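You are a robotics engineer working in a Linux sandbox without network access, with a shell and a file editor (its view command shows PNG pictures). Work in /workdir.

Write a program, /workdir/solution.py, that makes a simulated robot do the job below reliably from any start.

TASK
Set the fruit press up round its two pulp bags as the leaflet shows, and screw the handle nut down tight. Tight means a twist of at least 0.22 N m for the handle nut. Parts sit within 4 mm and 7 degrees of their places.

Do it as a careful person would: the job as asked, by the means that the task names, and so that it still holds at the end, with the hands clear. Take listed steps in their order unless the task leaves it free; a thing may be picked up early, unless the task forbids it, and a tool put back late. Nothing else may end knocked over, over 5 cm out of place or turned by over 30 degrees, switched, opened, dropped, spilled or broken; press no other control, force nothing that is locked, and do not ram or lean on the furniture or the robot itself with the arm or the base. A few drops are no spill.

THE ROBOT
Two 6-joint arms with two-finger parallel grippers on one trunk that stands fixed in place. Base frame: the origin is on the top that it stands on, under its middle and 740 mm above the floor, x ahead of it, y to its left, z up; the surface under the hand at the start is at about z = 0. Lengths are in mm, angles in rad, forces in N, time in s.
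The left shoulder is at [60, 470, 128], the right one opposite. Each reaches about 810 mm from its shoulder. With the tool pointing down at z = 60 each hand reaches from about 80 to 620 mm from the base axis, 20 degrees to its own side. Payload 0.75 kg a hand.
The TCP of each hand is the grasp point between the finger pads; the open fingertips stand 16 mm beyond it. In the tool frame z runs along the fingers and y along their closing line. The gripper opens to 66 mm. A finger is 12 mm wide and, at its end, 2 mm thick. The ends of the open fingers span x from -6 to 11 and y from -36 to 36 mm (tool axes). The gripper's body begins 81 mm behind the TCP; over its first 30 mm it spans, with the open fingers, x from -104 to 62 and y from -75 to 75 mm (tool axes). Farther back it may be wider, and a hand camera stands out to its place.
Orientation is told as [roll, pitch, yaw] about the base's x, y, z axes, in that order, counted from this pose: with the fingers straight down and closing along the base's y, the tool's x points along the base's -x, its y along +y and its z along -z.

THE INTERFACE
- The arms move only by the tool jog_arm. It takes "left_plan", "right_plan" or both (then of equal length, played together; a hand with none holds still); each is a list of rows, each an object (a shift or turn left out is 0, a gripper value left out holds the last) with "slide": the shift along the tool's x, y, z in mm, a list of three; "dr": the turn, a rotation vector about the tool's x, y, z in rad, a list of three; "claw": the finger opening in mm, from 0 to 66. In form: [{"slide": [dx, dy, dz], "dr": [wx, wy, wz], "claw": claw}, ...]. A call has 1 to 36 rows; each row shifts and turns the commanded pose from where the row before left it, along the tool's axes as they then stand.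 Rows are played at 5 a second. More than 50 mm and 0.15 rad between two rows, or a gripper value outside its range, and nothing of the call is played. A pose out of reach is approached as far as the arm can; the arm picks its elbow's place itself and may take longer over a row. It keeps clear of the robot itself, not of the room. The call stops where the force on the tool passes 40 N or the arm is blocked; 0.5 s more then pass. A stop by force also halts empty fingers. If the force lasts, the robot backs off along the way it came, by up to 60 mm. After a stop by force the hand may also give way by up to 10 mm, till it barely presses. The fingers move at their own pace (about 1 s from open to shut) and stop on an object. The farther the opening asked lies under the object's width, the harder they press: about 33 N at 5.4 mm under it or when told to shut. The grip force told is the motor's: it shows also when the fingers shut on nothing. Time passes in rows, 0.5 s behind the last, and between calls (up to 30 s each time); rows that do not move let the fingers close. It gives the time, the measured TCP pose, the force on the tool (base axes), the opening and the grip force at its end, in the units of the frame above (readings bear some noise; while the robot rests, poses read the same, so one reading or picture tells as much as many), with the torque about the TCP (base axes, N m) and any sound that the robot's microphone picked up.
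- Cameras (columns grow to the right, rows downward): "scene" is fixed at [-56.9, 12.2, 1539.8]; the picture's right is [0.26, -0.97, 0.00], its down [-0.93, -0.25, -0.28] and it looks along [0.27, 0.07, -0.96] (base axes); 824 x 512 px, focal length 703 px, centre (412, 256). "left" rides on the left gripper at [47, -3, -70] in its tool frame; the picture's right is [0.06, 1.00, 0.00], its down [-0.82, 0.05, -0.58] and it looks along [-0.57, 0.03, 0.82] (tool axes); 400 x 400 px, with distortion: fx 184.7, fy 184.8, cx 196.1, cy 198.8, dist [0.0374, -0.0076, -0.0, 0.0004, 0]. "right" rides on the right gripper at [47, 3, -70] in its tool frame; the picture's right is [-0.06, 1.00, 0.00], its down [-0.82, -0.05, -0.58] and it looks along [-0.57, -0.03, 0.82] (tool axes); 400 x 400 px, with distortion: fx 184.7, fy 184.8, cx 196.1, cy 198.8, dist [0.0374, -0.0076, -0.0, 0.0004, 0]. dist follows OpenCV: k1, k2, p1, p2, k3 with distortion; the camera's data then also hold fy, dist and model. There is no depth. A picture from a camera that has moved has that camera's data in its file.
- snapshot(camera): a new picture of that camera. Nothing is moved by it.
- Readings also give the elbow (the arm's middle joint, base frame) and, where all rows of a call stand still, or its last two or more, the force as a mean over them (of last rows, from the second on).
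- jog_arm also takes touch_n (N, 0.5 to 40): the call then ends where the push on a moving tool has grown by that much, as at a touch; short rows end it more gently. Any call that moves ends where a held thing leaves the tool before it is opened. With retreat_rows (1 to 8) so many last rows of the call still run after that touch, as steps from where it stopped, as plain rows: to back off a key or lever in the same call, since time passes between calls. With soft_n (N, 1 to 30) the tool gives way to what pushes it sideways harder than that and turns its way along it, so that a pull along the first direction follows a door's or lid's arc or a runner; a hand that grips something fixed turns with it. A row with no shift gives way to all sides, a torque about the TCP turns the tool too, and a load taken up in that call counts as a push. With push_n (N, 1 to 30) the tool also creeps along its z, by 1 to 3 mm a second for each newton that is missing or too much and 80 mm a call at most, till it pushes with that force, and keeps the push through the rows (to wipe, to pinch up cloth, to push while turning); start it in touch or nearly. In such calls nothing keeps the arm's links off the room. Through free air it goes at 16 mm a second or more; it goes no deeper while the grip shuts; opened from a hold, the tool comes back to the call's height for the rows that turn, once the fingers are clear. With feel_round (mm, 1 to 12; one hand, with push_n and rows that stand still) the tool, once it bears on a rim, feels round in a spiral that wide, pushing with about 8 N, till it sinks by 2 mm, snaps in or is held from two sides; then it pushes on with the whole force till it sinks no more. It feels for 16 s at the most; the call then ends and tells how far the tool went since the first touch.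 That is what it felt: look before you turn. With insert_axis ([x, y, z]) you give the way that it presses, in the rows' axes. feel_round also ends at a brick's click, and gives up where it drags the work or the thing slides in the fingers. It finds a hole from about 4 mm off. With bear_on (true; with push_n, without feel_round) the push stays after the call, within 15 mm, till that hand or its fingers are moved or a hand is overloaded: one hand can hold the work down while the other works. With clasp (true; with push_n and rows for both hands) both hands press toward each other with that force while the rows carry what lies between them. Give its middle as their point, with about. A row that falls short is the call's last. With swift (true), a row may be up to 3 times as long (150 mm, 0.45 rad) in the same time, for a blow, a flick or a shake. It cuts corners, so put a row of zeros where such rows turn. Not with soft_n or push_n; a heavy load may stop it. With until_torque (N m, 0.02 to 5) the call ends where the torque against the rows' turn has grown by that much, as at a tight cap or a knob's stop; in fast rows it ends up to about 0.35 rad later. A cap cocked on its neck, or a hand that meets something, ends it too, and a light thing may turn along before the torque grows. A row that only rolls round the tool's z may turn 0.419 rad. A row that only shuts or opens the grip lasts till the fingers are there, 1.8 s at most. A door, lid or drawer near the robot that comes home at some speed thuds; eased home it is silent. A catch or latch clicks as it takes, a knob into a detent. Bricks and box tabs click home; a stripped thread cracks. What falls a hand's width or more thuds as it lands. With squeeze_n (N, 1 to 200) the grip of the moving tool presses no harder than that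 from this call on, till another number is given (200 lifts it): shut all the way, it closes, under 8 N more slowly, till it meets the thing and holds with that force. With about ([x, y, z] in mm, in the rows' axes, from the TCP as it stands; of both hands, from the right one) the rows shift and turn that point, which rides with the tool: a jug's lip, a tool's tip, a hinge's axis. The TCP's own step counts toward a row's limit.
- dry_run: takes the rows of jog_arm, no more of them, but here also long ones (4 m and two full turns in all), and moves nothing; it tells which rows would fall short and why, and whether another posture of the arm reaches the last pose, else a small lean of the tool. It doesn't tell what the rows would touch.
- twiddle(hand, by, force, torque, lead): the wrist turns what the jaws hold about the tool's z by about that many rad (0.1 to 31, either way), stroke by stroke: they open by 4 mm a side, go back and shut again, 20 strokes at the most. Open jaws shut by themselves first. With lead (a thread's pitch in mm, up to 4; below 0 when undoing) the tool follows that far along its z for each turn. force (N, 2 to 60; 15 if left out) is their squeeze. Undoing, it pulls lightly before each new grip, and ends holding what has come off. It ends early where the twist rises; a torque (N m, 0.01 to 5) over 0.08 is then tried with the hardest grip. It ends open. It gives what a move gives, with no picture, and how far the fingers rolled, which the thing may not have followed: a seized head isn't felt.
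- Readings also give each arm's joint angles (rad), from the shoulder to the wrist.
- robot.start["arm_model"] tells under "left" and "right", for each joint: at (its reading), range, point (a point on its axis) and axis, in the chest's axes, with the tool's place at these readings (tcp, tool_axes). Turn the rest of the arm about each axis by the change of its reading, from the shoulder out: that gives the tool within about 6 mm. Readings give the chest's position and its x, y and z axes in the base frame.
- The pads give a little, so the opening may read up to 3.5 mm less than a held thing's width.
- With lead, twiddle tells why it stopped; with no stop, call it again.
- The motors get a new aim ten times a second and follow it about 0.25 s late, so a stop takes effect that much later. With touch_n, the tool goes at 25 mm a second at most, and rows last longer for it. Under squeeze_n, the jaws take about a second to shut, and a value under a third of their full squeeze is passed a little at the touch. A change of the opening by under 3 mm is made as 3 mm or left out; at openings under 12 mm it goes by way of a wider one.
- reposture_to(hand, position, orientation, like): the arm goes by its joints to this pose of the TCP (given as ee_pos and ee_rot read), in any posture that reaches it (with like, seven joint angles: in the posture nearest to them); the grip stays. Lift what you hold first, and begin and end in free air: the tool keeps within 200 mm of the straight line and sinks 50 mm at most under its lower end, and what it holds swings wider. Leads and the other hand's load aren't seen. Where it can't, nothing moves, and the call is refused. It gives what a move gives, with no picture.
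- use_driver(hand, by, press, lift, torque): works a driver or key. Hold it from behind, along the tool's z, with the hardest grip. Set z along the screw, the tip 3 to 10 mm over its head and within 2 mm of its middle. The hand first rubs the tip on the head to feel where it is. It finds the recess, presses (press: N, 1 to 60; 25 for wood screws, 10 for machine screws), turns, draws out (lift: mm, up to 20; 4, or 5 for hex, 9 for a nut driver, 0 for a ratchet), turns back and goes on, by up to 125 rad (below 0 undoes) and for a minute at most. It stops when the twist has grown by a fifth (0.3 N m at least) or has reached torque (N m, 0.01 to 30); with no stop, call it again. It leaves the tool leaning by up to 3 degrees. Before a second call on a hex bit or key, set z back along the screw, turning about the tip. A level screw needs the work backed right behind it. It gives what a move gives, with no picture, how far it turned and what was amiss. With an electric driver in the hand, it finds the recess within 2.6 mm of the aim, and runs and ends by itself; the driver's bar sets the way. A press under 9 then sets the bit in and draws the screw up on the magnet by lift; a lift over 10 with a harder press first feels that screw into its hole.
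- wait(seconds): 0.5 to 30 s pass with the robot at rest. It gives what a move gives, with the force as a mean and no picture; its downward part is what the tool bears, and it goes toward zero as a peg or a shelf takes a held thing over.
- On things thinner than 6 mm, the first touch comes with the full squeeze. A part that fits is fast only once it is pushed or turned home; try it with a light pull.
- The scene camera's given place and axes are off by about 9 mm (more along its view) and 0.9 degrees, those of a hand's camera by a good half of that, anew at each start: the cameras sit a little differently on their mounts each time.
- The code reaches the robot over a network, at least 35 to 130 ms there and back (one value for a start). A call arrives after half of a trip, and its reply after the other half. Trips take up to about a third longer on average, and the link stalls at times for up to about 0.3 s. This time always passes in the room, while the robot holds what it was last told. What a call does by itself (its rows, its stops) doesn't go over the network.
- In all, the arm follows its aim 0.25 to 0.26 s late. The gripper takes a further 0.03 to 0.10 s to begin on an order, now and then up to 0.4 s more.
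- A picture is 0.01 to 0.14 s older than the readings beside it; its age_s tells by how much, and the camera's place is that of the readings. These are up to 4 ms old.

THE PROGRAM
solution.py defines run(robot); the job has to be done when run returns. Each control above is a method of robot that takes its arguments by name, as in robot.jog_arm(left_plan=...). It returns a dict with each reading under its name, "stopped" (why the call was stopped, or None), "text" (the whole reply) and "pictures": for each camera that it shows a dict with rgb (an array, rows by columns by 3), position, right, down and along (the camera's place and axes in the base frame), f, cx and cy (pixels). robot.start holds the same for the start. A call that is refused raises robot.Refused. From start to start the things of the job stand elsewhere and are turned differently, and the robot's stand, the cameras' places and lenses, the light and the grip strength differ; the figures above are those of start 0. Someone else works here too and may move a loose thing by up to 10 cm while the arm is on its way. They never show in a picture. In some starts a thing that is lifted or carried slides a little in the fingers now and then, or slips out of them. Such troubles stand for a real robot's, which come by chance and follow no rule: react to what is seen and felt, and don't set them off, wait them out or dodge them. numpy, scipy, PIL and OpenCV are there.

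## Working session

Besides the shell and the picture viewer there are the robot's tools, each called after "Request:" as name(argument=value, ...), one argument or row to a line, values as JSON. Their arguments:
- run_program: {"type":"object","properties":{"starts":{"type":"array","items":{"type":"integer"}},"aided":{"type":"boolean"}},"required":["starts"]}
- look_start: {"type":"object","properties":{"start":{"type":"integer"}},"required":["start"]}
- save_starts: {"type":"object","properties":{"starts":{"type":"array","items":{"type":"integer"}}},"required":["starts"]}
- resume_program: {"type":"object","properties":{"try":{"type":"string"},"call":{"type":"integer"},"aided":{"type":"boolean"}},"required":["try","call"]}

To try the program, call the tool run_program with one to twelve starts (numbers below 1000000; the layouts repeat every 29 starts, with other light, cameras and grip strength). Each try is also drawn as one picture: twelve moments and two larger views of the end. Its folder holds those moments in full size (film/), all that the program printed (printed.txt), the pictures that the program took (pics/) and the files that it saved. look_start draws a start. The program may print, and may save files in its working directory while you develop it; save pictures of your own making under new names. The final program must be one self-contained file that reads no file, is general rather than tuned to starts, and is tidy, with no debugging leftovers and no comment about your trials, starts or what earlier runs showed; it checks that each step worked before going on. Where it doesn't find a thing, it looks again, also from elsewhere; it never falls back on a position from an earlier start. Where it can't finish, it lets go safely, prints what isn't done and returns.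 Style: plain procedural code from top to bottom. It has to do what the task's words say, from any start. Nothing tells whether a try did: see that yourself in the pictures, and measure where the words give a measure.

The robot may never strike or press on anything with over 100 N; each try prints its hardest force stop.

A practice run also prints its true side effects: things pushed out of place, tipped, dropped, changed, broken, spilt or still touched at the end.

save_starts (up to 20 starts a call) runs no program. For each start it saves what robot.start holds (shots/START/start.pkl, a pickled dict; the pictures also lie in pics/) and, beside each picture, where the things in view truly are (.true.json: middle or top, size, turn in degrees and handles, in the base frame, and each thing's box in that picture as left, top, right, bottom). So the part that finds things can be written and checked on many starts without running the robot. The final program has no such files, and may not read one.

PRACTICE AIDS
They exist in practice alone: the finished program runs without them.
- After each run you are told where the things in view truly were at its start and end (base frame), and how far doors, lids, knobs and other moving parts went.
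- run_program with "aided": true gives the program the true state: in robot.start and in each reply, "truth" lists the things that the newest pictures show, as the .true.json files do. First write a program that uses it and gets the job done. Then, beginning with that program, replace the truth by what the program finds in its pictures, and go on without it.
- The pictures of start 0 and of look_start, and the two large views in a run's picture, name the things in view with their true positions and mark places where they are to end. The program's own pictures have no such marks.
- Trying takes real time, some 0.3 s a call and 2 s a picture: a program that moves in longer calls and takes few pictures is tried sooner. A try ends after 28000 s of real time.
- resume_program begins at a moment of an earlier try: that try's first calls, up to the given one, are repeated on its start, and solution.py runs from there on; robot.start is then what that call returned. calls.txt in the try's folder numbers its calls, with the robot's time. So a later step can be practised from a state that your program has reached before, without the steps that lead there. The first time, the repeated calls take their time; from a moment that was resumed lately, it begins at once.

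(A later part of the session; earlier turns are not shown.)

View /workdir/tmp/a.png

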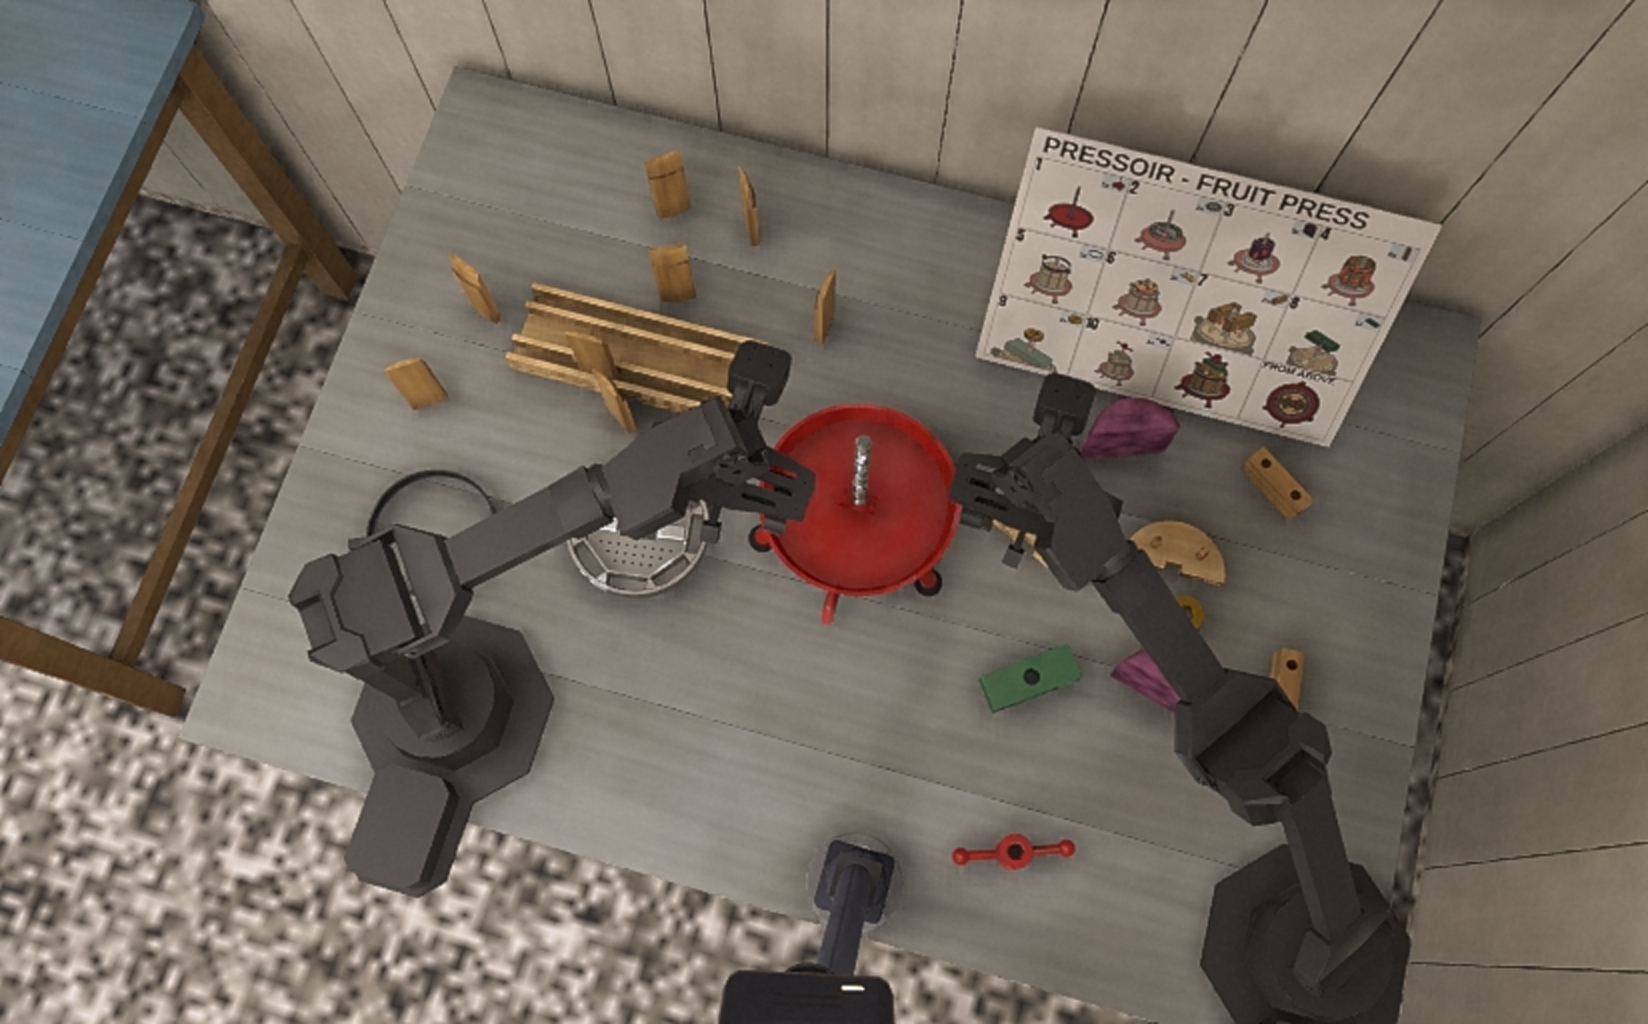

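View /workdir/tmp/b.png

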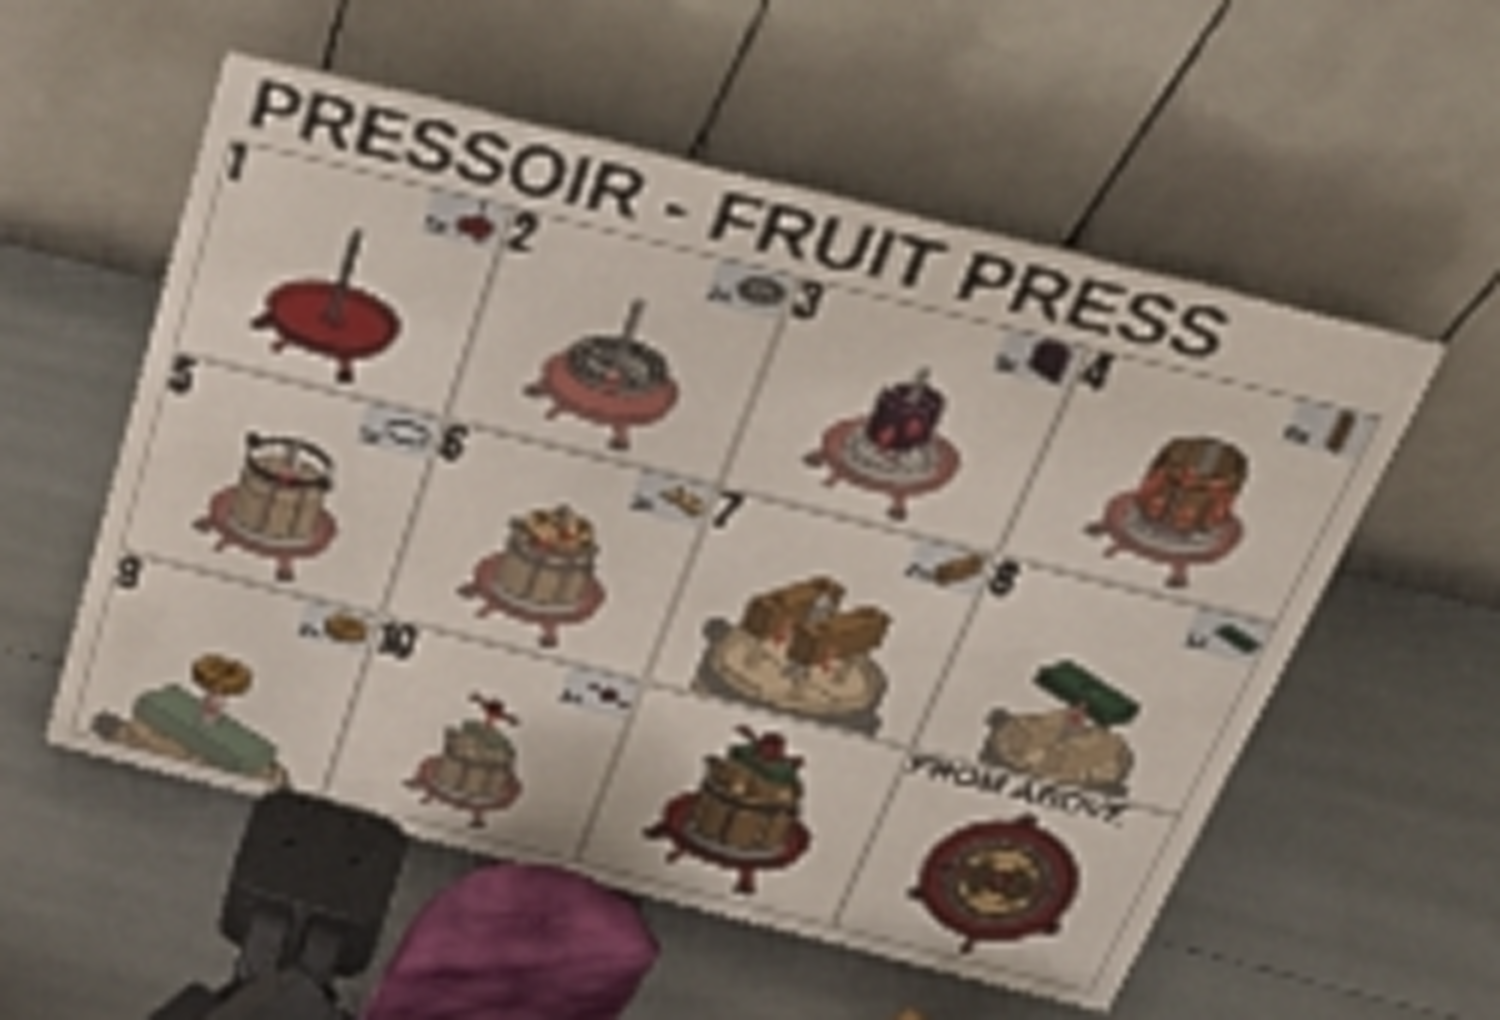

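View /workdir/tmp/m0.png

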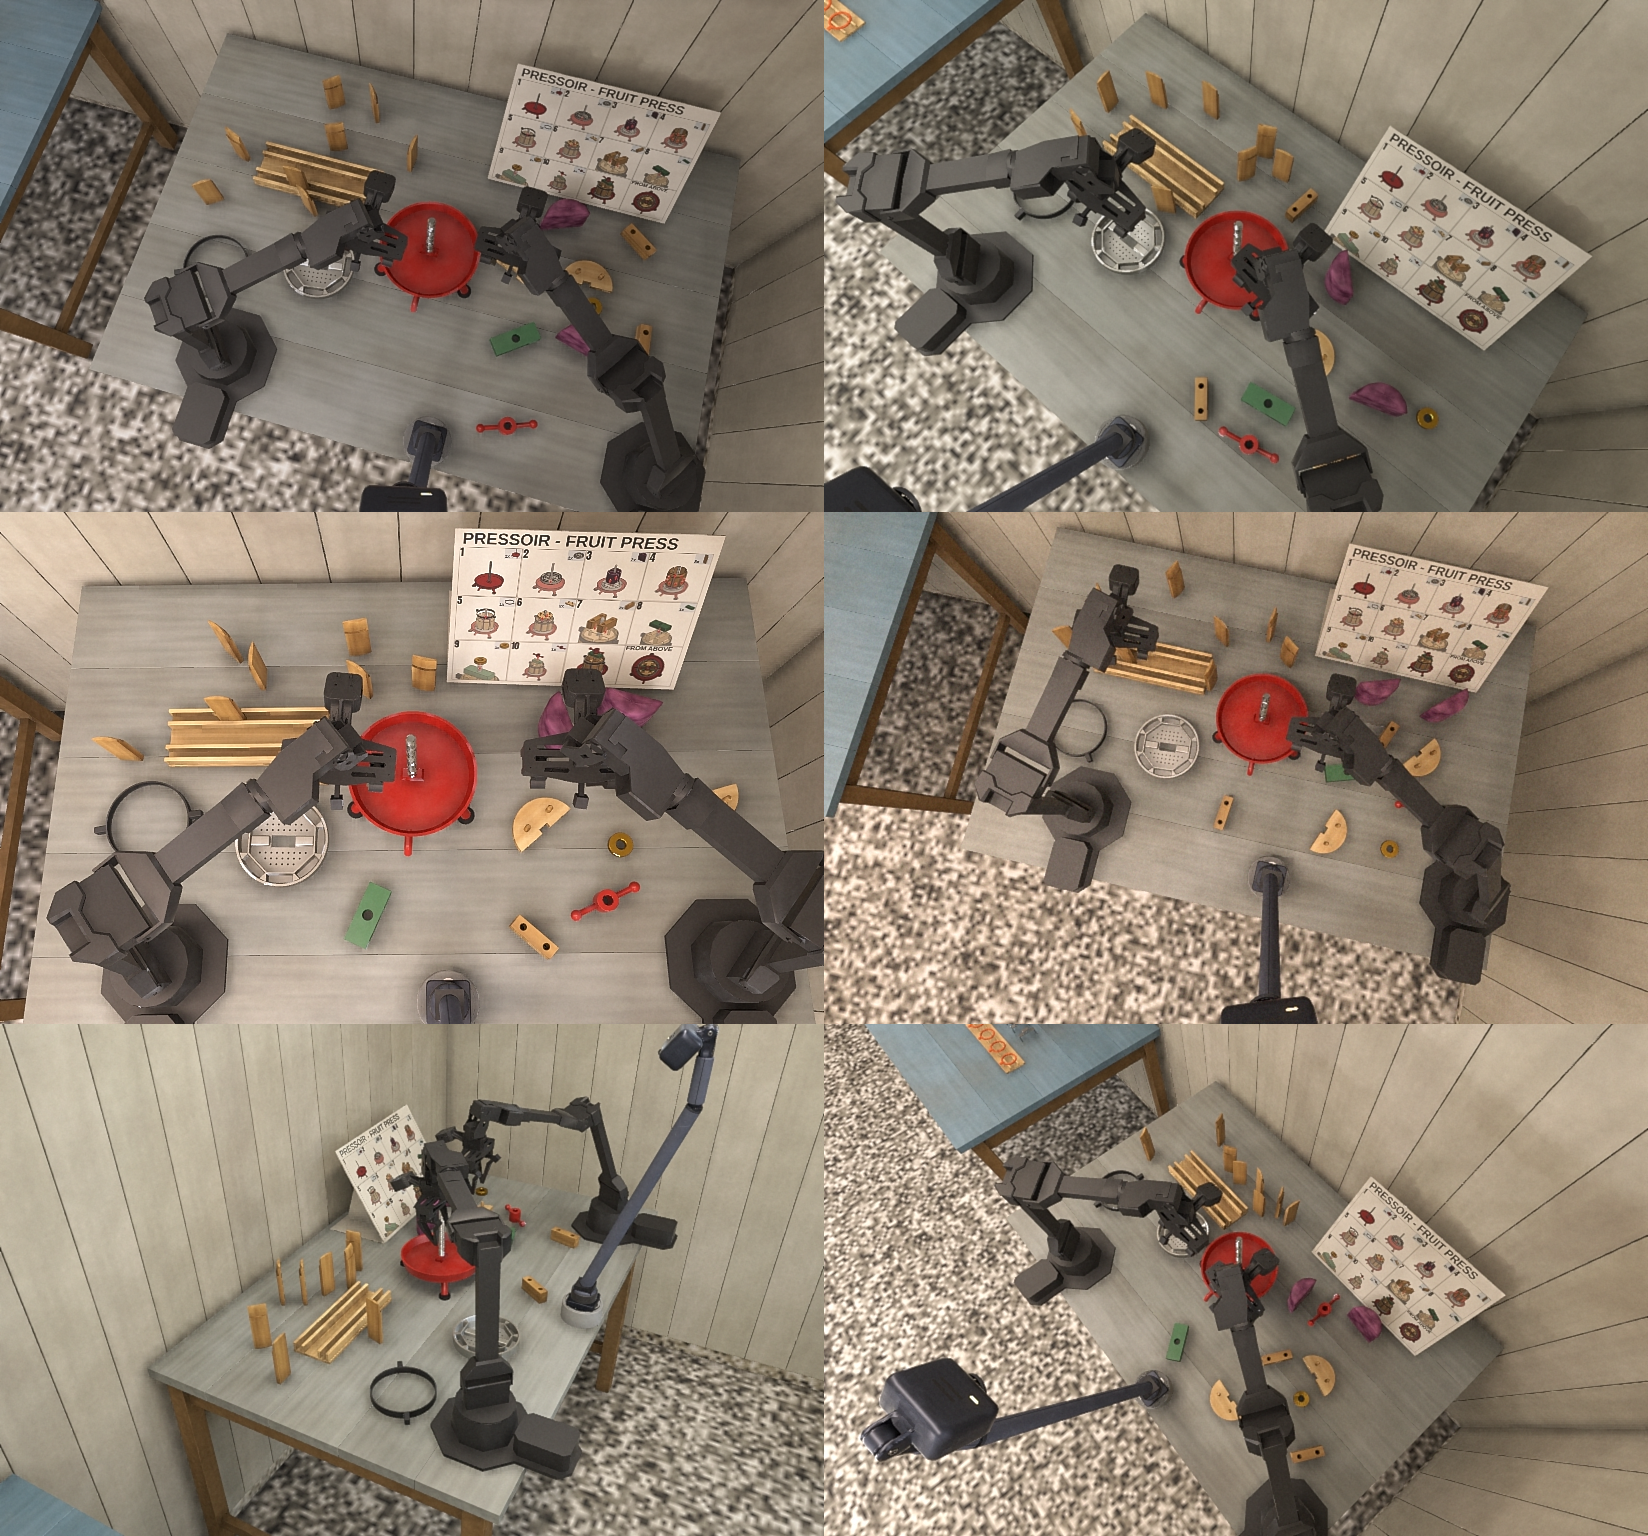

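View /workdir/tmp/m1.png

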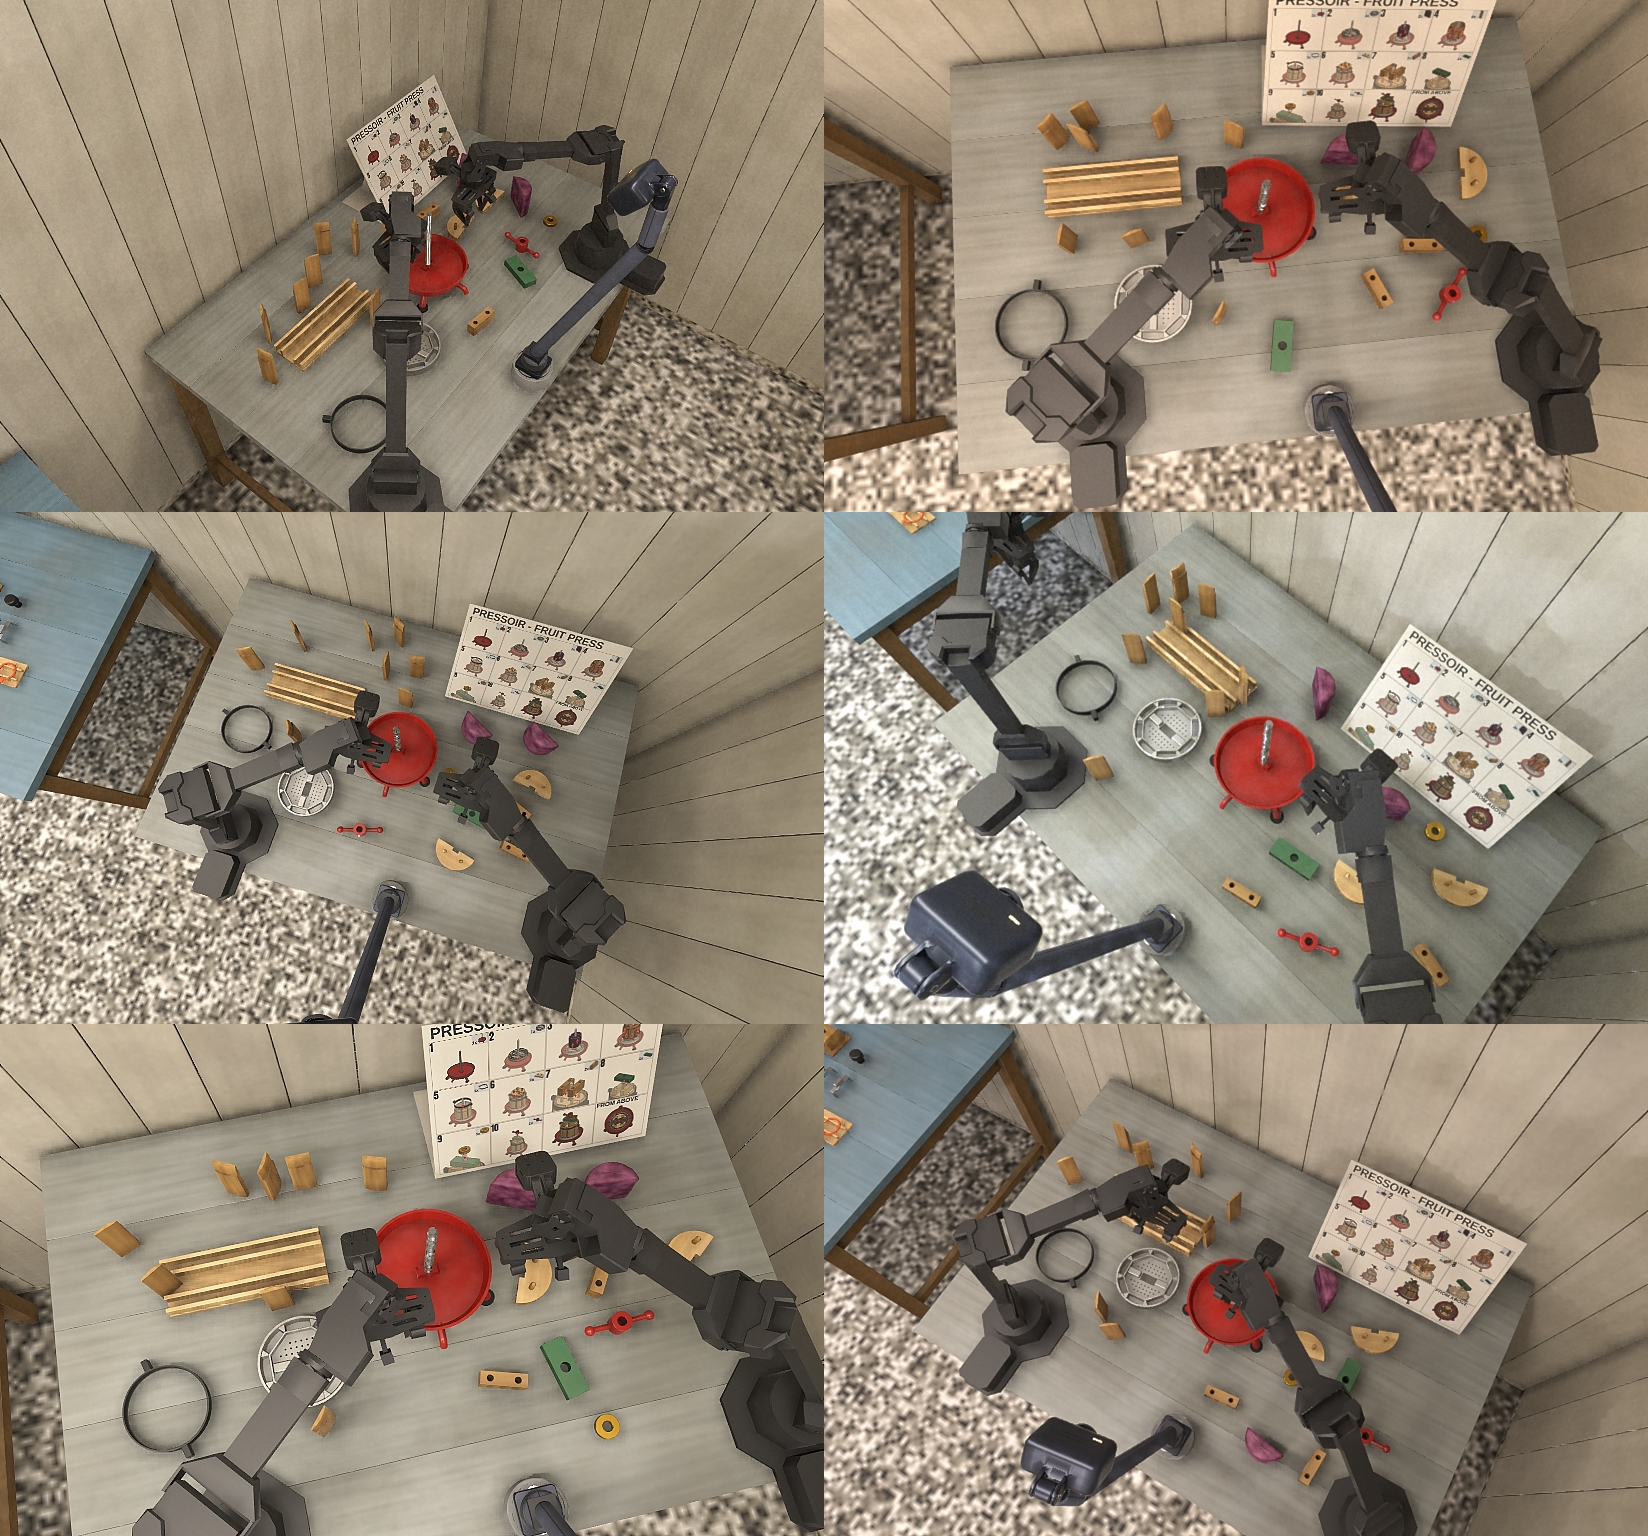

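View /workdir/tmp/m2.png

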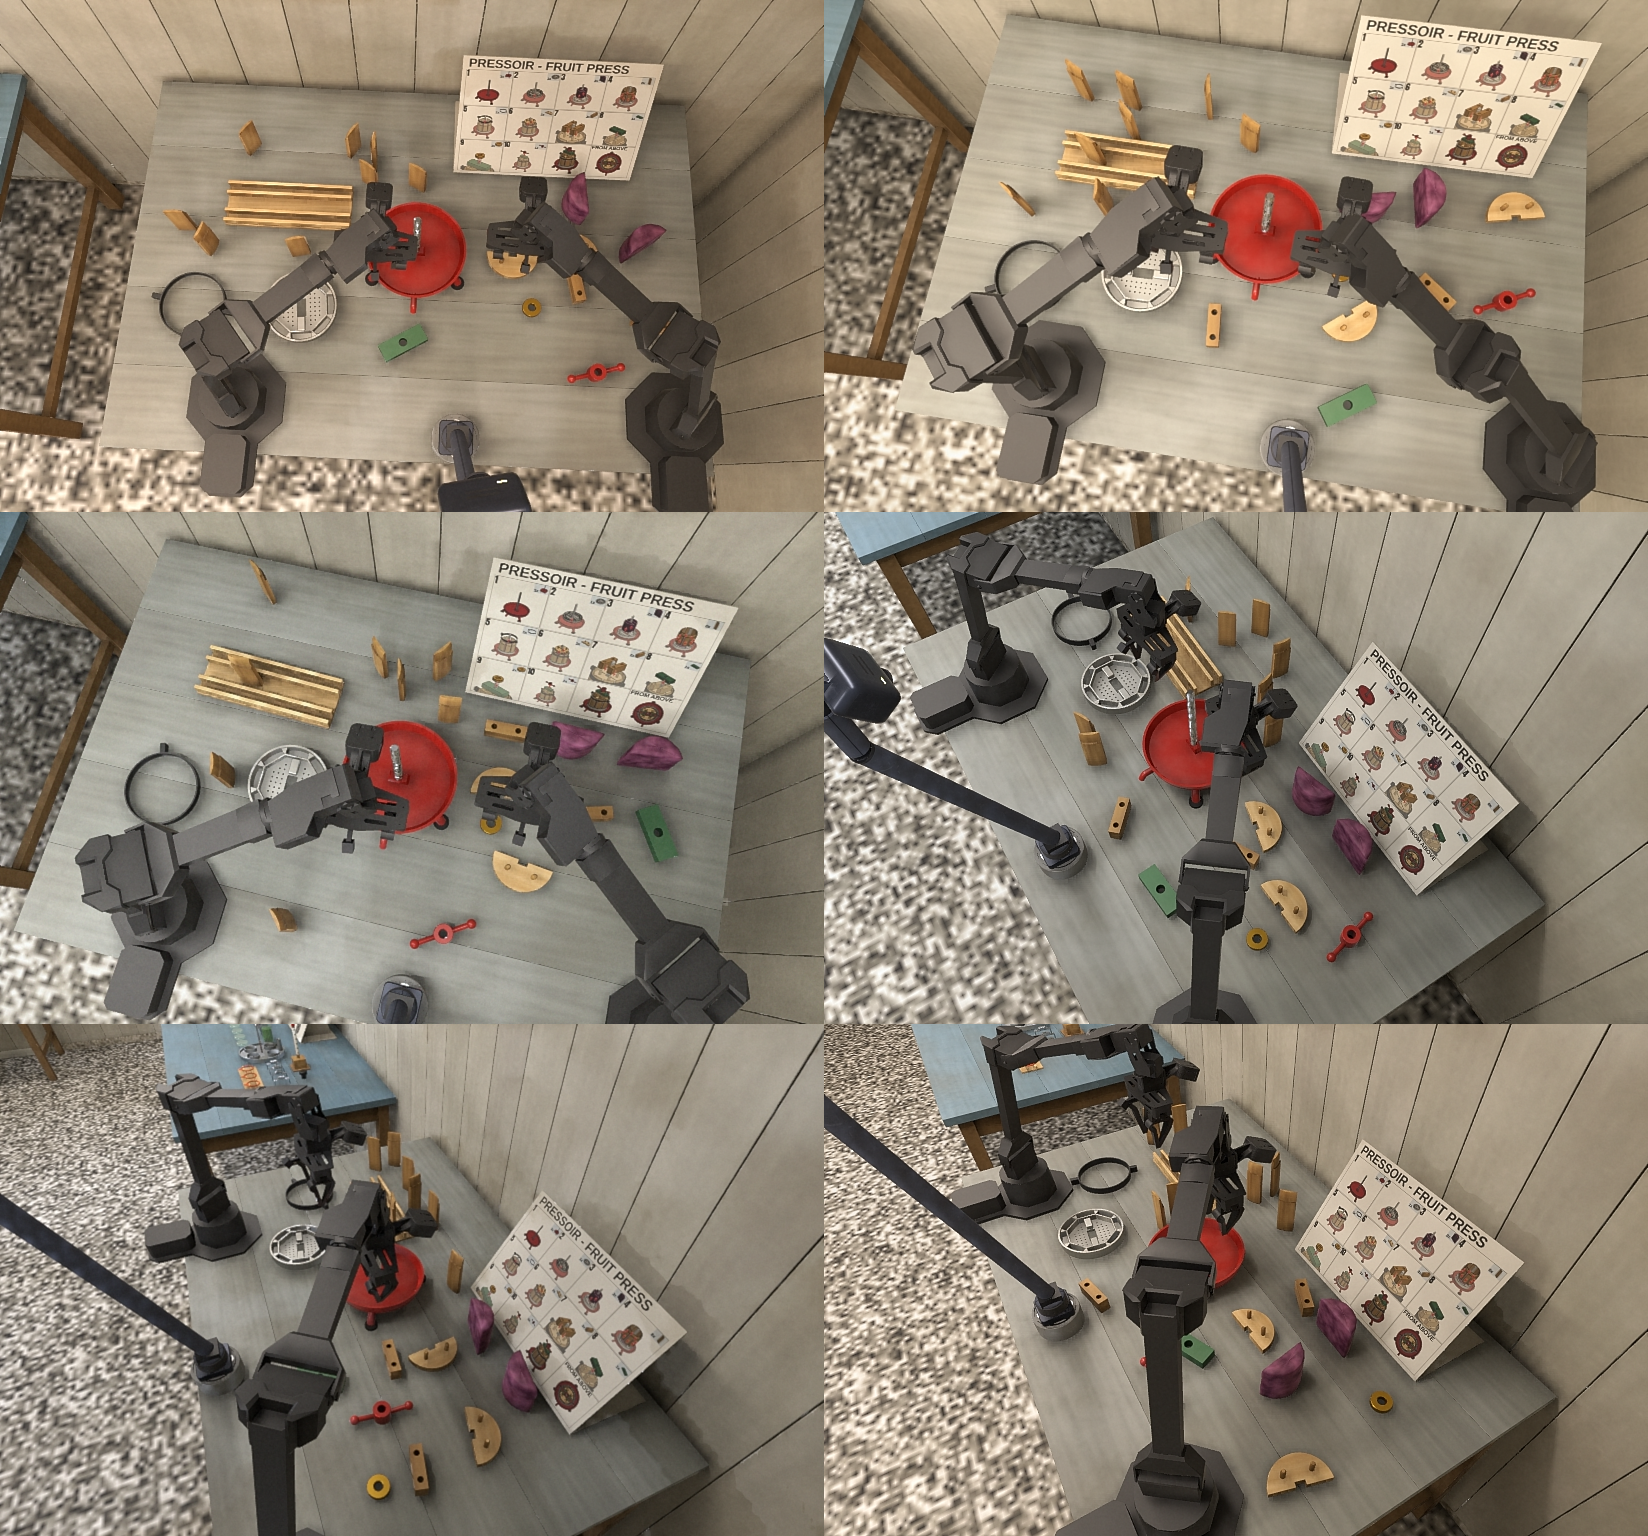

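```bash
cd /workdir; python3 -c "
import json,pickle,collections,numpy as np
D=collections.defaultdict(list)
for i in range(29):
    t=json.load(open(f'shots/{i}/pics/000_scene.true.json'))
    d=pickle.load(open(f'shots/{i}/start.pkl','rb'))
    c=d['pictures']['scene']
    print(i,len(t['things']),c['position'],c['along'],c['f'],c['rgb'].shape,c.get('dist'),d['left_ee_pos'],d['right_ee_pos'],d['pictures']['left']['f'],d['pictures']['left']['rgb'].shape, d['chest position'])
    for th in t['things']: D[th['name']].append((i,th))
for k,v in D.items():
    C=np.array([t['centre'] for i,t in v]);print(k,len(v),C.min(0),C.max(0),set(tuple(t['size']) for i,t in v),set(t['tilt'] for i,t in v), set(tuple(t['foot_top_z']) for i,t in v), set(sum([list(t.keys()) for i,t in v],[])))
for k in ['press base','cage floor','cage hoop']:
  print(k,[(i,t['centre'][:2],t['yaw']) for i,t in D[k]])
"
```

```text
0 16 [ -56.9   12.2 1539.8] [ 0.2715  0.0731 -0.9597] 703.4 (512, 824, 3) None [289.0, 204.9, 294.6] [346.0, -70.4, 254.0] 184.7 (400, 400, 3) [0.1, -0.3, 127.9]
1 16 [ 102.7 -176.9 1168.4] [ 0.268   0.2136 -0.9394] 549.7 (512, 824, 3) None [278.9, 218.6, 298.7] [345.3, -73.7, 253.7] 184.7 (400, 400, 3) [-0.0, -0.1, 128.0]
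2 16 [  47.6   41.6 1217.7] [ 2.710e-01 -8.000e-04 -9.626e-01] 703.4 (512, 824, 3) None [316.6, 156.4, 255.6] [310.6, -168.3, 275.9] 184.7 (400, 400, 3) [-0.1, 0.0, 128.0]
3 16 [  73.6   91.9 1212.3] [ 0.1465  0.0335 -0.9886] 491.9 (512, 824, 3) None [384.0, 393.2, 284.8] [286.8, -32.5, 253.5] 184.7 (400, 400, 3) [0.0, -0.0, 128.0]
4 16 [-319.7 1447.6 1079.8] [ 0.3921 -0.7246 -0.5667] 703.4 (512, 824, 3) None [306.4, 176.0, 255.5] [339.1, -97.5, 254.7] 184.7 (400, 400, 3) [-0.0, -0.2, 127.8]
5 16 [ 123.9 -221.6 1158.4] [ 0.2256  0.2655 -0.9373] 400.9 (512, 824, 3) None [297.7, 190.4, 255.6] [288.4, -19.3, 253.9] 184.7 (400, 400, 3) [-0.1, 0.0, 127.9]
6 16 [-356.   978.9 1486.4] [ 0.4153 -0.5334 -0.7369] 703.4 (512, 824, 3) None [343.1, 80.9, 253.9] [308.9, -170.3, 255.2] 184.7 (400, 400, 3) [0.0, 0.0, 128.0]
7 16 [ 127.5  188.1 1229.8] [ 0.16   -0.0157 -0.987 ] 587.2 (512, 824, 3) None [296.0, 192.4, 255.8] [349.3, -54.7, 253.9] 184.7 (400, 400, 3) [0.0, 0.0, 128.1]
8 16 [ 120.2  -22.  1185.7] [ 0.2024  0.0614 -0.9774] 412.0 (512, 824, 3) None [313.1, 164.0, 255.6] [271.7, -97.7, 287.3] 184.7 (400, 400, 3) [0.1, 0.1, 128.1]
9 16 [  10.4 -192.1 1207.6] [ 0.2717  0.2621 -0.926 ] 567.9 (512, 824, 3) None [309.9, 733.5, 245.7] [333.4, -118.3, 254.5] 184.7 (400, 400, 3) [0.0, 0.2, 128.0]
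10 16 [  86.3  211.9 1215. ] [ 0.2708 -0.0619 -0.9606] 694.1 (512, 824, 3) None [295.8, 192.4, 255.8] [348.6, -58.7, 253.6] 184.7 (400, 400, 3) [-0.1, -0.1, 127.9]
11 16 [ -80.5 -205.6 1502. ] [ 0.3131  0.1748 -0.9335] 619.7 (512, 824, 3) None [347.1, 231.7, 255.1] [288.2, -23.2, 253.5] 184.7 (400, 400, 3) [-0.1, 0.2, 127.9]
12 16 [ -81.4  104.5 1559.8] [ 0.2996  0.0135 -0.954 ] 703.4 (512, 824, 3) None [306.1, 176.0, 255.0] [337.4, -103.4, 254.5] 184.7 (400, 400, 3) [-0.2, -0.1, 128.1]
13 16 [  44.7   91.7 1230.9] [ 0.2372  0.0391 -0.9707] 623.3 (512, 824, 3) None [273.2, 225.3, 320.0] [288.4, -16.8, 253.5] 184.7 (400, 400, 3) [0.1, 0.0, 128.0]
14 16 [ 124.4  -16.3 1227.2] [ 0.2615  0.0666 -0.9629] 638.2 (512, 824, 3) None [264.3, 116.9, 291.7] [333.8, -114.7, 254.6] 184.7 (400, 400, 3) [0.0, 0.2, 127.9]
15 16 [   2.3 -632.3 1348.4] [ 0.2608  0.4159 -0.8712] 703.4 (512, 824, 3) None [314.9, 159.0, 254.7] [337.8, -102.6, 254.1] 184.7 (400, 400, 3) [0.2, 0.0, 128.0]
16 16 [ 177.4 -632.6  853.6] [ 0.2606  0.6202 -0.7399] 451.5 (512, 824, 3) None [302.3, 182.8, 278.9] [337.8, -100.3, 254.5] 184.7 (400, 400, 3) [0.2, -0.1, 128.1]
17 16 [  20.9 -746.5  866.2] [ 0.3152  0.5725 -0.7569] 497.2 (512, 824, 3) None [320.1, 149.6, 282.4] [329.7, -125.8, 254.5] 184.7 (400, 400, 3) [-0.0, -0.0, 128.0]
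18 16 [-518.8 -883.2 1422.1] [ 0.5201  0.498  -0.6939] 703.4 (512, 824, 3) None [281.8, 214.4, 314.9] [349.2, -54.2, 255.4] 184.7 (400, 400, 3) [0.0, 0.0, 128.0]
19 16 [ -81.6  103.3 1518.4] [ 0.2988  0.0389 -0.9535] 703.4 (512, 824, 3) None [345.6, 235.1, 255.4] [342.3, -86.4, 253.8] 184.7 (400, 400, 3) [-0.0, 0.1, 128.1]
20 16 [-115.7  135.1 1521.2] [ 0.3337 -0.0292 -0.9422] 703.4 (512, 824, 3) None [266.8, 638.4, 286.5] [315.3, -157.9, 276.0] 184.7 (400, 400, 3) [0.1, 0.1, 127.8]
21 16 [  46.2  582.  1026.6] [ 0.3406 -0.4538 -0.8234] 506.9 (512, 824, 3) None [389.4, 624.4, 246.5] [272.8, -224.6, 321.3] 184.7 (400, 400, 3) [-0.2, 0.0, 127.9]
22 16 [-130.     9.2 1576.8] [ 0.3411  0.0556 -0.9384] 703.4 (512, 824, 3) None [307.7, 173.4, 254.9] [286.0, -38.6, 254.0] 184.7 (400, 400, 3) [0.1, -0.0, 128.2]
23 16 [  46.6  698.3 1018.4] [ 0.258  -0.4293 -0.8655] 439.1 (512, 824, 3) None [300.4, 186.0, 255.1] [346.2, -70.1, 253.5] 184.7 (400, 400, 3) [0.1, 0.1, 127.9]
24 16 [ -23.9  184.5 1189. ] [ 0.351   0.0198 -0.9362] 601.5 (512, 824, 3) None [290.1, 751.5, 246.8] [344.6, -76.8, 253.5] 184.7 (400, 400, 3) [-0.1, 0.0, 127.9]
25 16 [  56.1 -112.5 1211.3] [ 0.2289  0.0555 -0.9719] 419.7 (512, 824, 3) None [318.6, 153.0, 255.2] [268.3, -106.6, 296.8] 184.7 (400, 400, 3) [0.0, -0.0, 128.0]
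26 16 [ -23.7  199.2 1525. ] [ 0.2194 -0.0248 -0.9753] 703.4 (512, 824, 3) None [312.8, 164.8, 296.0] [335.8, -108.2, 254.6] 184.7 (400, 400, 3) [0.1, -0.1, 128.1]
27 16 [-116.   285.4 1528. ] [ 0.3219 -0.1019 -0.9413] 703.4 (512, 824, 3) None [346.1, 374.7, 255.8] [288.5, -19.4, 254.1] 184.7 (400, 400, 3) [0.1, 0.2, 128.0]
28 16 [ -72.1   57.  1543. ] [ 0.3268  0.0553 -0.9435] 703.4 (512, 824, 3) None [323.6, 720.4, 245.2] [314.4, -160.7, 255.1] 184.7 (400, 400, 3) [-0.0, 0.0, 128.1]
press base 29 [ 321. -114.  124.] [423. 109. 124.] {(226.0, 267.0, 256.0)} {0} {(-4.0, 253.0)} {'name', 'box', 'centre', 'tilt', 'yaw', 'size', 'foot_top_z'}
cage floor 29 [148. 110.  12.] [355. 353.  12.] {(160.0, 160.0, 24.0)} {0} {(0.0, 24.0)} {'name', 'box', 'centre', 'tilt', 'yaw', 'size', 'foot_top_z'}
oak stave 232 [  94. -136.   60.] [768. 637.  68.] {(42.0, 13.0, 120.0)} {0} {(0.0, 120.0), (8.0, 128.0)} {'name', 'box', 'centre', 'tilt', 'yaw', 'size', 'foot_top_z'}
cage hoop 29 [233. 343.   9.] [340. 596.   9.] {(188.0, 146.0, 18.0)} {0} {(0.0, 18.0)} {'name', 'box', 'centre', 'tilt', 'yaw', 'size', 'foot_top_z'}
pulp bag 58 [  71. -516.   46.] [681. 137.  46.] {(103.0, 41.0, 92.0)} {0} {(0.0, 92.0)} {'name', 'box', 'centre', 'tilt', 'yaw', 'size', 'foot_top_z'}
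half-moon board 57 [  85. -539.   20.] [542. -50.  20.] {(117.0, 58.0, 40.0)} {0} {(0.0, 40.0)} {'name', 'box', 'centre', 'tilt', 'yaw', 'size', 'foot_top_z'}
press block 30 [ 101. -347.   17.] [632. 171.  17.] {(24.0, 82.0, 34.0)} {0} {(0.0, 34.0)} {'name', 'box', 'centre', 'tilt', 'yaw', 'size', 'foot_top_z'}
press base [(0, [388.0, 102.0], -90.0), (1, [418.0, 58.0], -89.0), (2, [369.0, 54.0], -94.0), (3, [360.0, 97.0], -90.0), (4, [393.0, -15.0], -89.0), (5, [394.0, 109.0], -88.0), (6, [395.0, -100.0], -90.0), (7, [410.0, 93.0], -84.0), (8, [395.0, 100.0], -90.0), (9, [400.0, 92.0], -91.0), (10, [423.0, 82.0], -91.0), (11, [337.0, 37.0], -89.0), (12, [395.0, 100.0], -90.0), (13, [395.0, 100.0], -90.0), (14, [395.0, 100.0], -90.0), (15, [346.0, 62.0], -89.0), (16, [395.0, 100.0], -90.0), (17, [321.0, -11.0], -90.0), (18, [395.0, 100.0], -90.0), (19, [421.0, 104.0], -89.0), (20, [347.0, 51.0], -93.0), (21, [390.0, -114.0], -90.0), (22, [395.0, 100.0], -90.0), (23, [380.0, 106.0], -88.0), (24, [383.0, 109.0], -86.0), (25, [345.0, -50.0], -90.0), (26, [408.0, 100.0], -90.0), (27, [395.0, 100.0], -90.0), (28, [391.0, 46.0], -90.0)]
cage floor [(0, [309.0, 337.0], -83.0), (1, [321.0, 285.0], -91.0), (2, [269.0, 281.0], -91.0), (3, [256.0, 313.0], -86.0), (4, [172.0, 200.0], 1.0), (5, [351.0, 326.0], -88.0), (6, [288.0, 128.0], -173.0), (7, [250.0, 333.0], 174.0), (8, [222.0, 325.0], 1.0), (9, [325.0, 325.0], -90.0), (10, [325.0, 325.0], -90.0), (11, [304.0, 263.0], -86.0), (12, [269.0, 350.0], 6.0), (13, [287.0, 329.0], -89.0), (14, [345.0, 313.0], -180.0), (15, [291.0, 326.0], -87.0), (16, [249.0, 327.0], -100.0), (17, [148.0, 224.0], 84.0), (18, [255.0, 330.0], 0.0), (19, [329.0, 320.0], -177.0), (20, [242.0, 315.0], -110.0), (21, [314.0, 110.0], -172.0), (22, [355.0, 314.0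], -94.0), (23, [288.0, 339.0], -81.0), (24, [325.0, 325.0], -90.0), (25, [232.0, 180.0], 20.0), (26, [325.0, 325.0], -90.0), (27, [303.0, 353.0], 1.0), (28, [346.0, 268.0], -84.0)]
cage hoop [(0, [242.0, 559.0], -65.0), (1, [293.0, 521.0], -178.0), (2, [304.0, 519.0], 99.0), (3, [254.0, 546.0], 35.0), (4, [259.0, 453.0], 124.0), (5, [288.0, 587.0], 178.0), (6, [245.0, 370.0], 30.0), (7, [233.0, 588.0], -10.0), (8, [340.0, 559.0], 69.0), (9, [269.0, 554.0], 64.0), (10, [298.0, 569.0], -163.0), (11, [252.0, 486.0], -131.0), (12, [264.0, 591.0], 80.0), (13, [245.0, 547.0], 117.0), (14, [279.0, 560.0], -163.0), (15, [307.0, 544.0], 83.0), (16, [332.0, 561.0], 111.0), (17, [258.0, 441.0], -10.0), (18, [267.0, 539.0], 157.0), (19, [256.0, 565.0], 60.0), (20, [250.0, 562.0], -4.0), (21, [249.0, 343.0], 35.0), (22, [265.0, 544.0], 80.0), (23, [236.0, 555.0], -98.0), (24, [303.0, 587.0], 96.0), (25, [276.0, 422.0], -101.0), (26, [322.0, 560.0], -23.0), (27, [242.0, 596.0], 95.0), (28, [322.0, 491.0], 142.0)]
```

Request:
look_start(
  start=10,
)

```text
time: 0.0
left_ee_pos: [295.8, 192.4, 255.8]
left_ee_rot: [0.011, 0.01, -0.003]
left_ft_force: [0.4, 0.0, -0.6]
left_ft_torque: [0.03, -0.02, -0.04]
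left_grip_width: 65.9
left_gripper_force: 0.1
left_joint angles: [0.866, 0.031, 0.0, 1.442, 0.003, 1.684, 0.862]
left_elbow: [103.9, 417.9, 426.0]
right_ee_pos: [348.6, -58.7, 253.6]
right_ee_rot: [-0.014, 0.01, 0.004]
right_ft_force: [0.7, 0.8, -0.3]
right_ft_torque: [0.0, 0.02, 0.02]
right_grip_width: 65.9
right_gripper_force: 0.1
right_joint angles: [0.958, 0.681, 0.0, 0.442, 0.0, 2.037, 0.955]
right_elbow: [194.9, -276.9, 324.0]
chest position: [-0.1, -0.1, 127.9]
chest axes: [[1.0, 0.0004, 0.0], [-0.0004, 1.0, 0.0], [0.0, 0.0, 1.0]]
pictures: runs/003_start10/pics/000_scene.png, runs/003_start10/pics/000_right.png, runs/003_start10/pics/000_left.png
```

```bash
cd /workdir; cat > solution.py <<'EOF'
import numpy as np, os, sys, time
def run(robot):
    print(os.getcwd(), [m for m in dir(robot) if not m.startswith('_')])
    s=robot.start
    print(s.keys())
    print(s.get('truth'))
    def show(r,tag):
        print(tag, r['time'], r['left_ee_pos'], r['left_ee_rot'], r['left_ft_force'], r['left_ft_torque'], r['stopped'], list(r.get('pictures',{}).keys()))
    show(s,'start')
    r=robot.jog_arm(left_plan=[{'slide':[0,0,-40]}]*2); show(r,'up80'); print(r['text'])
    r=robot.wait(seconds=1); show(r,'wait')
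    r=robot.jog_arm(left_plan=[{'slide':[0,0,0]}]*2); show(r,'0')
    r=robot.jog_arm(left_plan=[{'slide':[0,0,0]}]*2); show(r,'0')
    r=robot.jog_arm(left_plan=[{'slide':[0,40,0]}]*5); show(r,'y200')
    for i in range(6):
        r=robot.jog_arm(left_plan=[{'slide':[0,-1,0]}]); show(r,'y-1')
    for i in range(6):
        r=robot.jog_arm(left_plan=[{'slide':[-1,0,0]}]); show(r,'x+1')
    for i in range(6):
        r=robot.jog_arm(left_plan=[{'slide':[0,0,1]}]); show(r,'z-1')
    r=robot.snapshot(camera='left'); print(r.keys(), r['text'])
    r=robot.dry_run(left_plan=[{'slide':[-500,0,0]}]); print(r)
EOF
```

```text
(no output)
```

Request:
run_program(
  starts=[10],
  aided=true,
)

```text
start 10: the program ran to its end; ended at 20 s after 25 calls; force stops 0; side effects: none; picture: runs/004_start10/film.png
truly, at the start (base frame, mm): press base middle [423.0, 82.0, 124.0], turned -91.0 degrees; cage floor middle [325.0, 325.0, 12.0], turned -90.0 degrees; oak stave middle [507.0, 534.0, 68.0], turned -58.0 degrees; oak stave middle [670.0, 391.0, 60.0], turned 62.0 degrees; oak stave middle [659.0, 320.0, 60.0], turned 151.0 degrees; oak stave middle [209.0, 306.0, 60.0], turned 139.0 degrees; oak stave middle [437.0, 346.0, 60.0], turned -87.0 degrees; oak stave middle [625.0, 135.0, 60.0], turned 71.0 degrees; oak stave middle [657.0, 263.0, 60.0], turned 91.0 degrees; oak stave middle [604.0, 602.0, 60.0], turned -65.0 degrees; cage hoop middle [298.0, 569.0, 9.0], turned -163.0 degrees; pulp bag middle [548.0, -114.0, 46.0], turned -113.0 degrees; half-moon board middle [389.0, -112.0, 20.0], turned 157.0 degrees; press block middle [217.0, -4.0, 17.0], turned 163.0 degrees; pulp bag middle [526.0, -275.0, 46.0], turned -95.0 degrees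; half-moon board middle [374.0, -391.0, 20.0], turned -51.0 degrees
truly, at the end (base frame, mm): press base middle [423.0, 82.0, 124.0], turned -91.0 degrees; cage floor middle [325.0, 325.0, 12.0], turned -90.0 degrees; oak stave middle [507.0, 534.0, 68.0], turned -58.0 degrees; oak stave middle [670.0, 391.0, 60.0], turned 62.0 degrees; oak stave middle [659.0, 320.0, 60.0], turned 151.0 degrees; oak stave middle [209.0, 306.0, 60.0], turned 139.0 degrees; oak stave middle [437.0, 346.0, 60.0], turned -87.0 degrees; oak stave middle [625.0, 135.0, 60.0], turned 71.0 degrees; oak stave middle [657.0, 263.0, 60.0], turned 91.0 degrees; oak stave middle [604.0, 602.0, 60.0], turned -65.0 degrees; cage hoop middle [298.0, 569.0, 9.0], turned -163.0 degrees; pulp bag middle [548.0, -114.0, 46.0], turned -113.0 degrees; half-moon board middle [389.0, -112.0, 20.0], turned 157.0 degrees; press block middle [217.0, -4.0, 17.0], turned 163.0 degrees; pulp bag middle [526.0, -275.0, 46.0], turned -95.0 degrees; half-moon board middle [374.0, -391.0, 20.0], turned -51.0 degrees
the shoulder); short by 305.0 mm and 0.0 rad; no clear posture reaches the last pose from here)', 'left hand would fall short': 'row 1 (row 1: joint 5 at its end (1 is at the shoulder); short by 305.0 mm and 0.0 rad; no clear posture reaches the last pose from here)', 'truth': [{'name': 'press base', 'centre': [423.0, 82.0, 124.0], 'size': [226.0, 267.0, 256.0], 'yaw': -91.0, 'tilt': 0, 'foot_top_z': [-4.0, 253.0]}, {'name': 'cage floor', 'centre': [325.0, 325.0, 12.0], 'size': [160.0, 160.0, 24.0], 'yaw': -90.0, 'tilt': 0, 'foot_top_z': [0.0, 24.0]}, {'name': 'oak stave', 'centre': [507.0, 534.0, 68.0], 'size': [42.0, 13.0, 120.0], 'yaw': -58.0, 'tilt': 0, 'foot_top_z': [8.0, 128.0]}, {'name': 'oak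 stave', 'centre': [670.0, 391.0, 60.0], 'size': [42.0, 13.0, 120.0], 'yaw': 62.0, 'tilt': 0, 'foot_top_z': [0.0, 120.0]}, {'name': 'oak stave', 'centre': [659.0, 320.0, 60.0], 'size': [42.0, 13.0, 120.0], 'yaw': 151.0, 'tilt': 0, 'foot_top_z': [0.0, 120.0]}, {'name': 'oak stave', 'centre': [209.0, 306.0, 60.0], 'size': [42.0, 13.0, 120.0], 'yaw': 139.0, 'tilt': 0, 'foot_top_z': [0.0, 120.0]}, {'name': 'oak stave', 'centre': [437.0, 346.0, 60.0], 'size': [42.0, 13.0, 120.0], 'yaw': -87.0, 'tilt': 0, 'foot_top_z': [0.0, 120.0]}, {'name': 'oak stave', 'centre': [625.0, 135.0, 60.0], 'size': [42.0, 13.0, 120.0], 'yaw': 71.0, 'tilt': 0, 'foot_top_z': [0.0, 120.0]}, {'name': 'oak stave', 'centre': [657.0, 263.0, 60.0], 'size': [42.0, 13.0, 120.0], 'yaw': 91.0, 'tilt': 0, 'foot_top_z': [0.0, 120.0]}, {'name': 'oak stave', 'centre': [604.0, 602.0, 60.0], 'size': [42.0, 13.0, 120.0], 'yaw': -65.0, 'tilt': 0, 'foot_top_z': [0.0, 120.0]}, {'name': 'cage hoop', 'centre': [298.0, 569.0, 9.0], 'size': [188.0, 146.0, 18.0], 'yaw': -163.0, 'tilt': 0, 'foot_top_z': [0.0, 18.0]}, {'name': 'pulp bag', 'centre': [548.0, -114.0, 46.0], 'size': [103.0, 41.0, 92.0], 'yaw': -113.0, 'tilt': 0, 'foot_top_z': [0.0, 92.0]}, {'name': 'half-moon board', 'centre': [389.0, -112.0, 20.0], 'size': [117.0, 58.0, 40.0], 'yaw': 157.0, 'tilt': 0, 'foot_top_z': [0.0, 40.0]}, {'name': 'press block', 'centre': [217.0, -4.0, 17.0], 'size': [24.0, 82.0, 34.0], 'yaw': 163.0, 'tilt': 0, 'foot_top_z': [0.0, 34.0]}, {'name': 'pulp bag', 'centre': [526.0, -275.0, 46.0], 'size': [103.0, 41.0, 92.0], 'yaw': -95.0, 'tilt': 0, 'foot_top_z': [0.0, 92.0]}, {'name': 'half-moon board', 'centre': [374.0, -391.0, 20.0], 'size': [117.0, 58.0, 40.0], 'yaw': -51.0, 'tilt': 0, 'foot_top_z': [0.0, 40.0]}], 'pictures': {}}
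```

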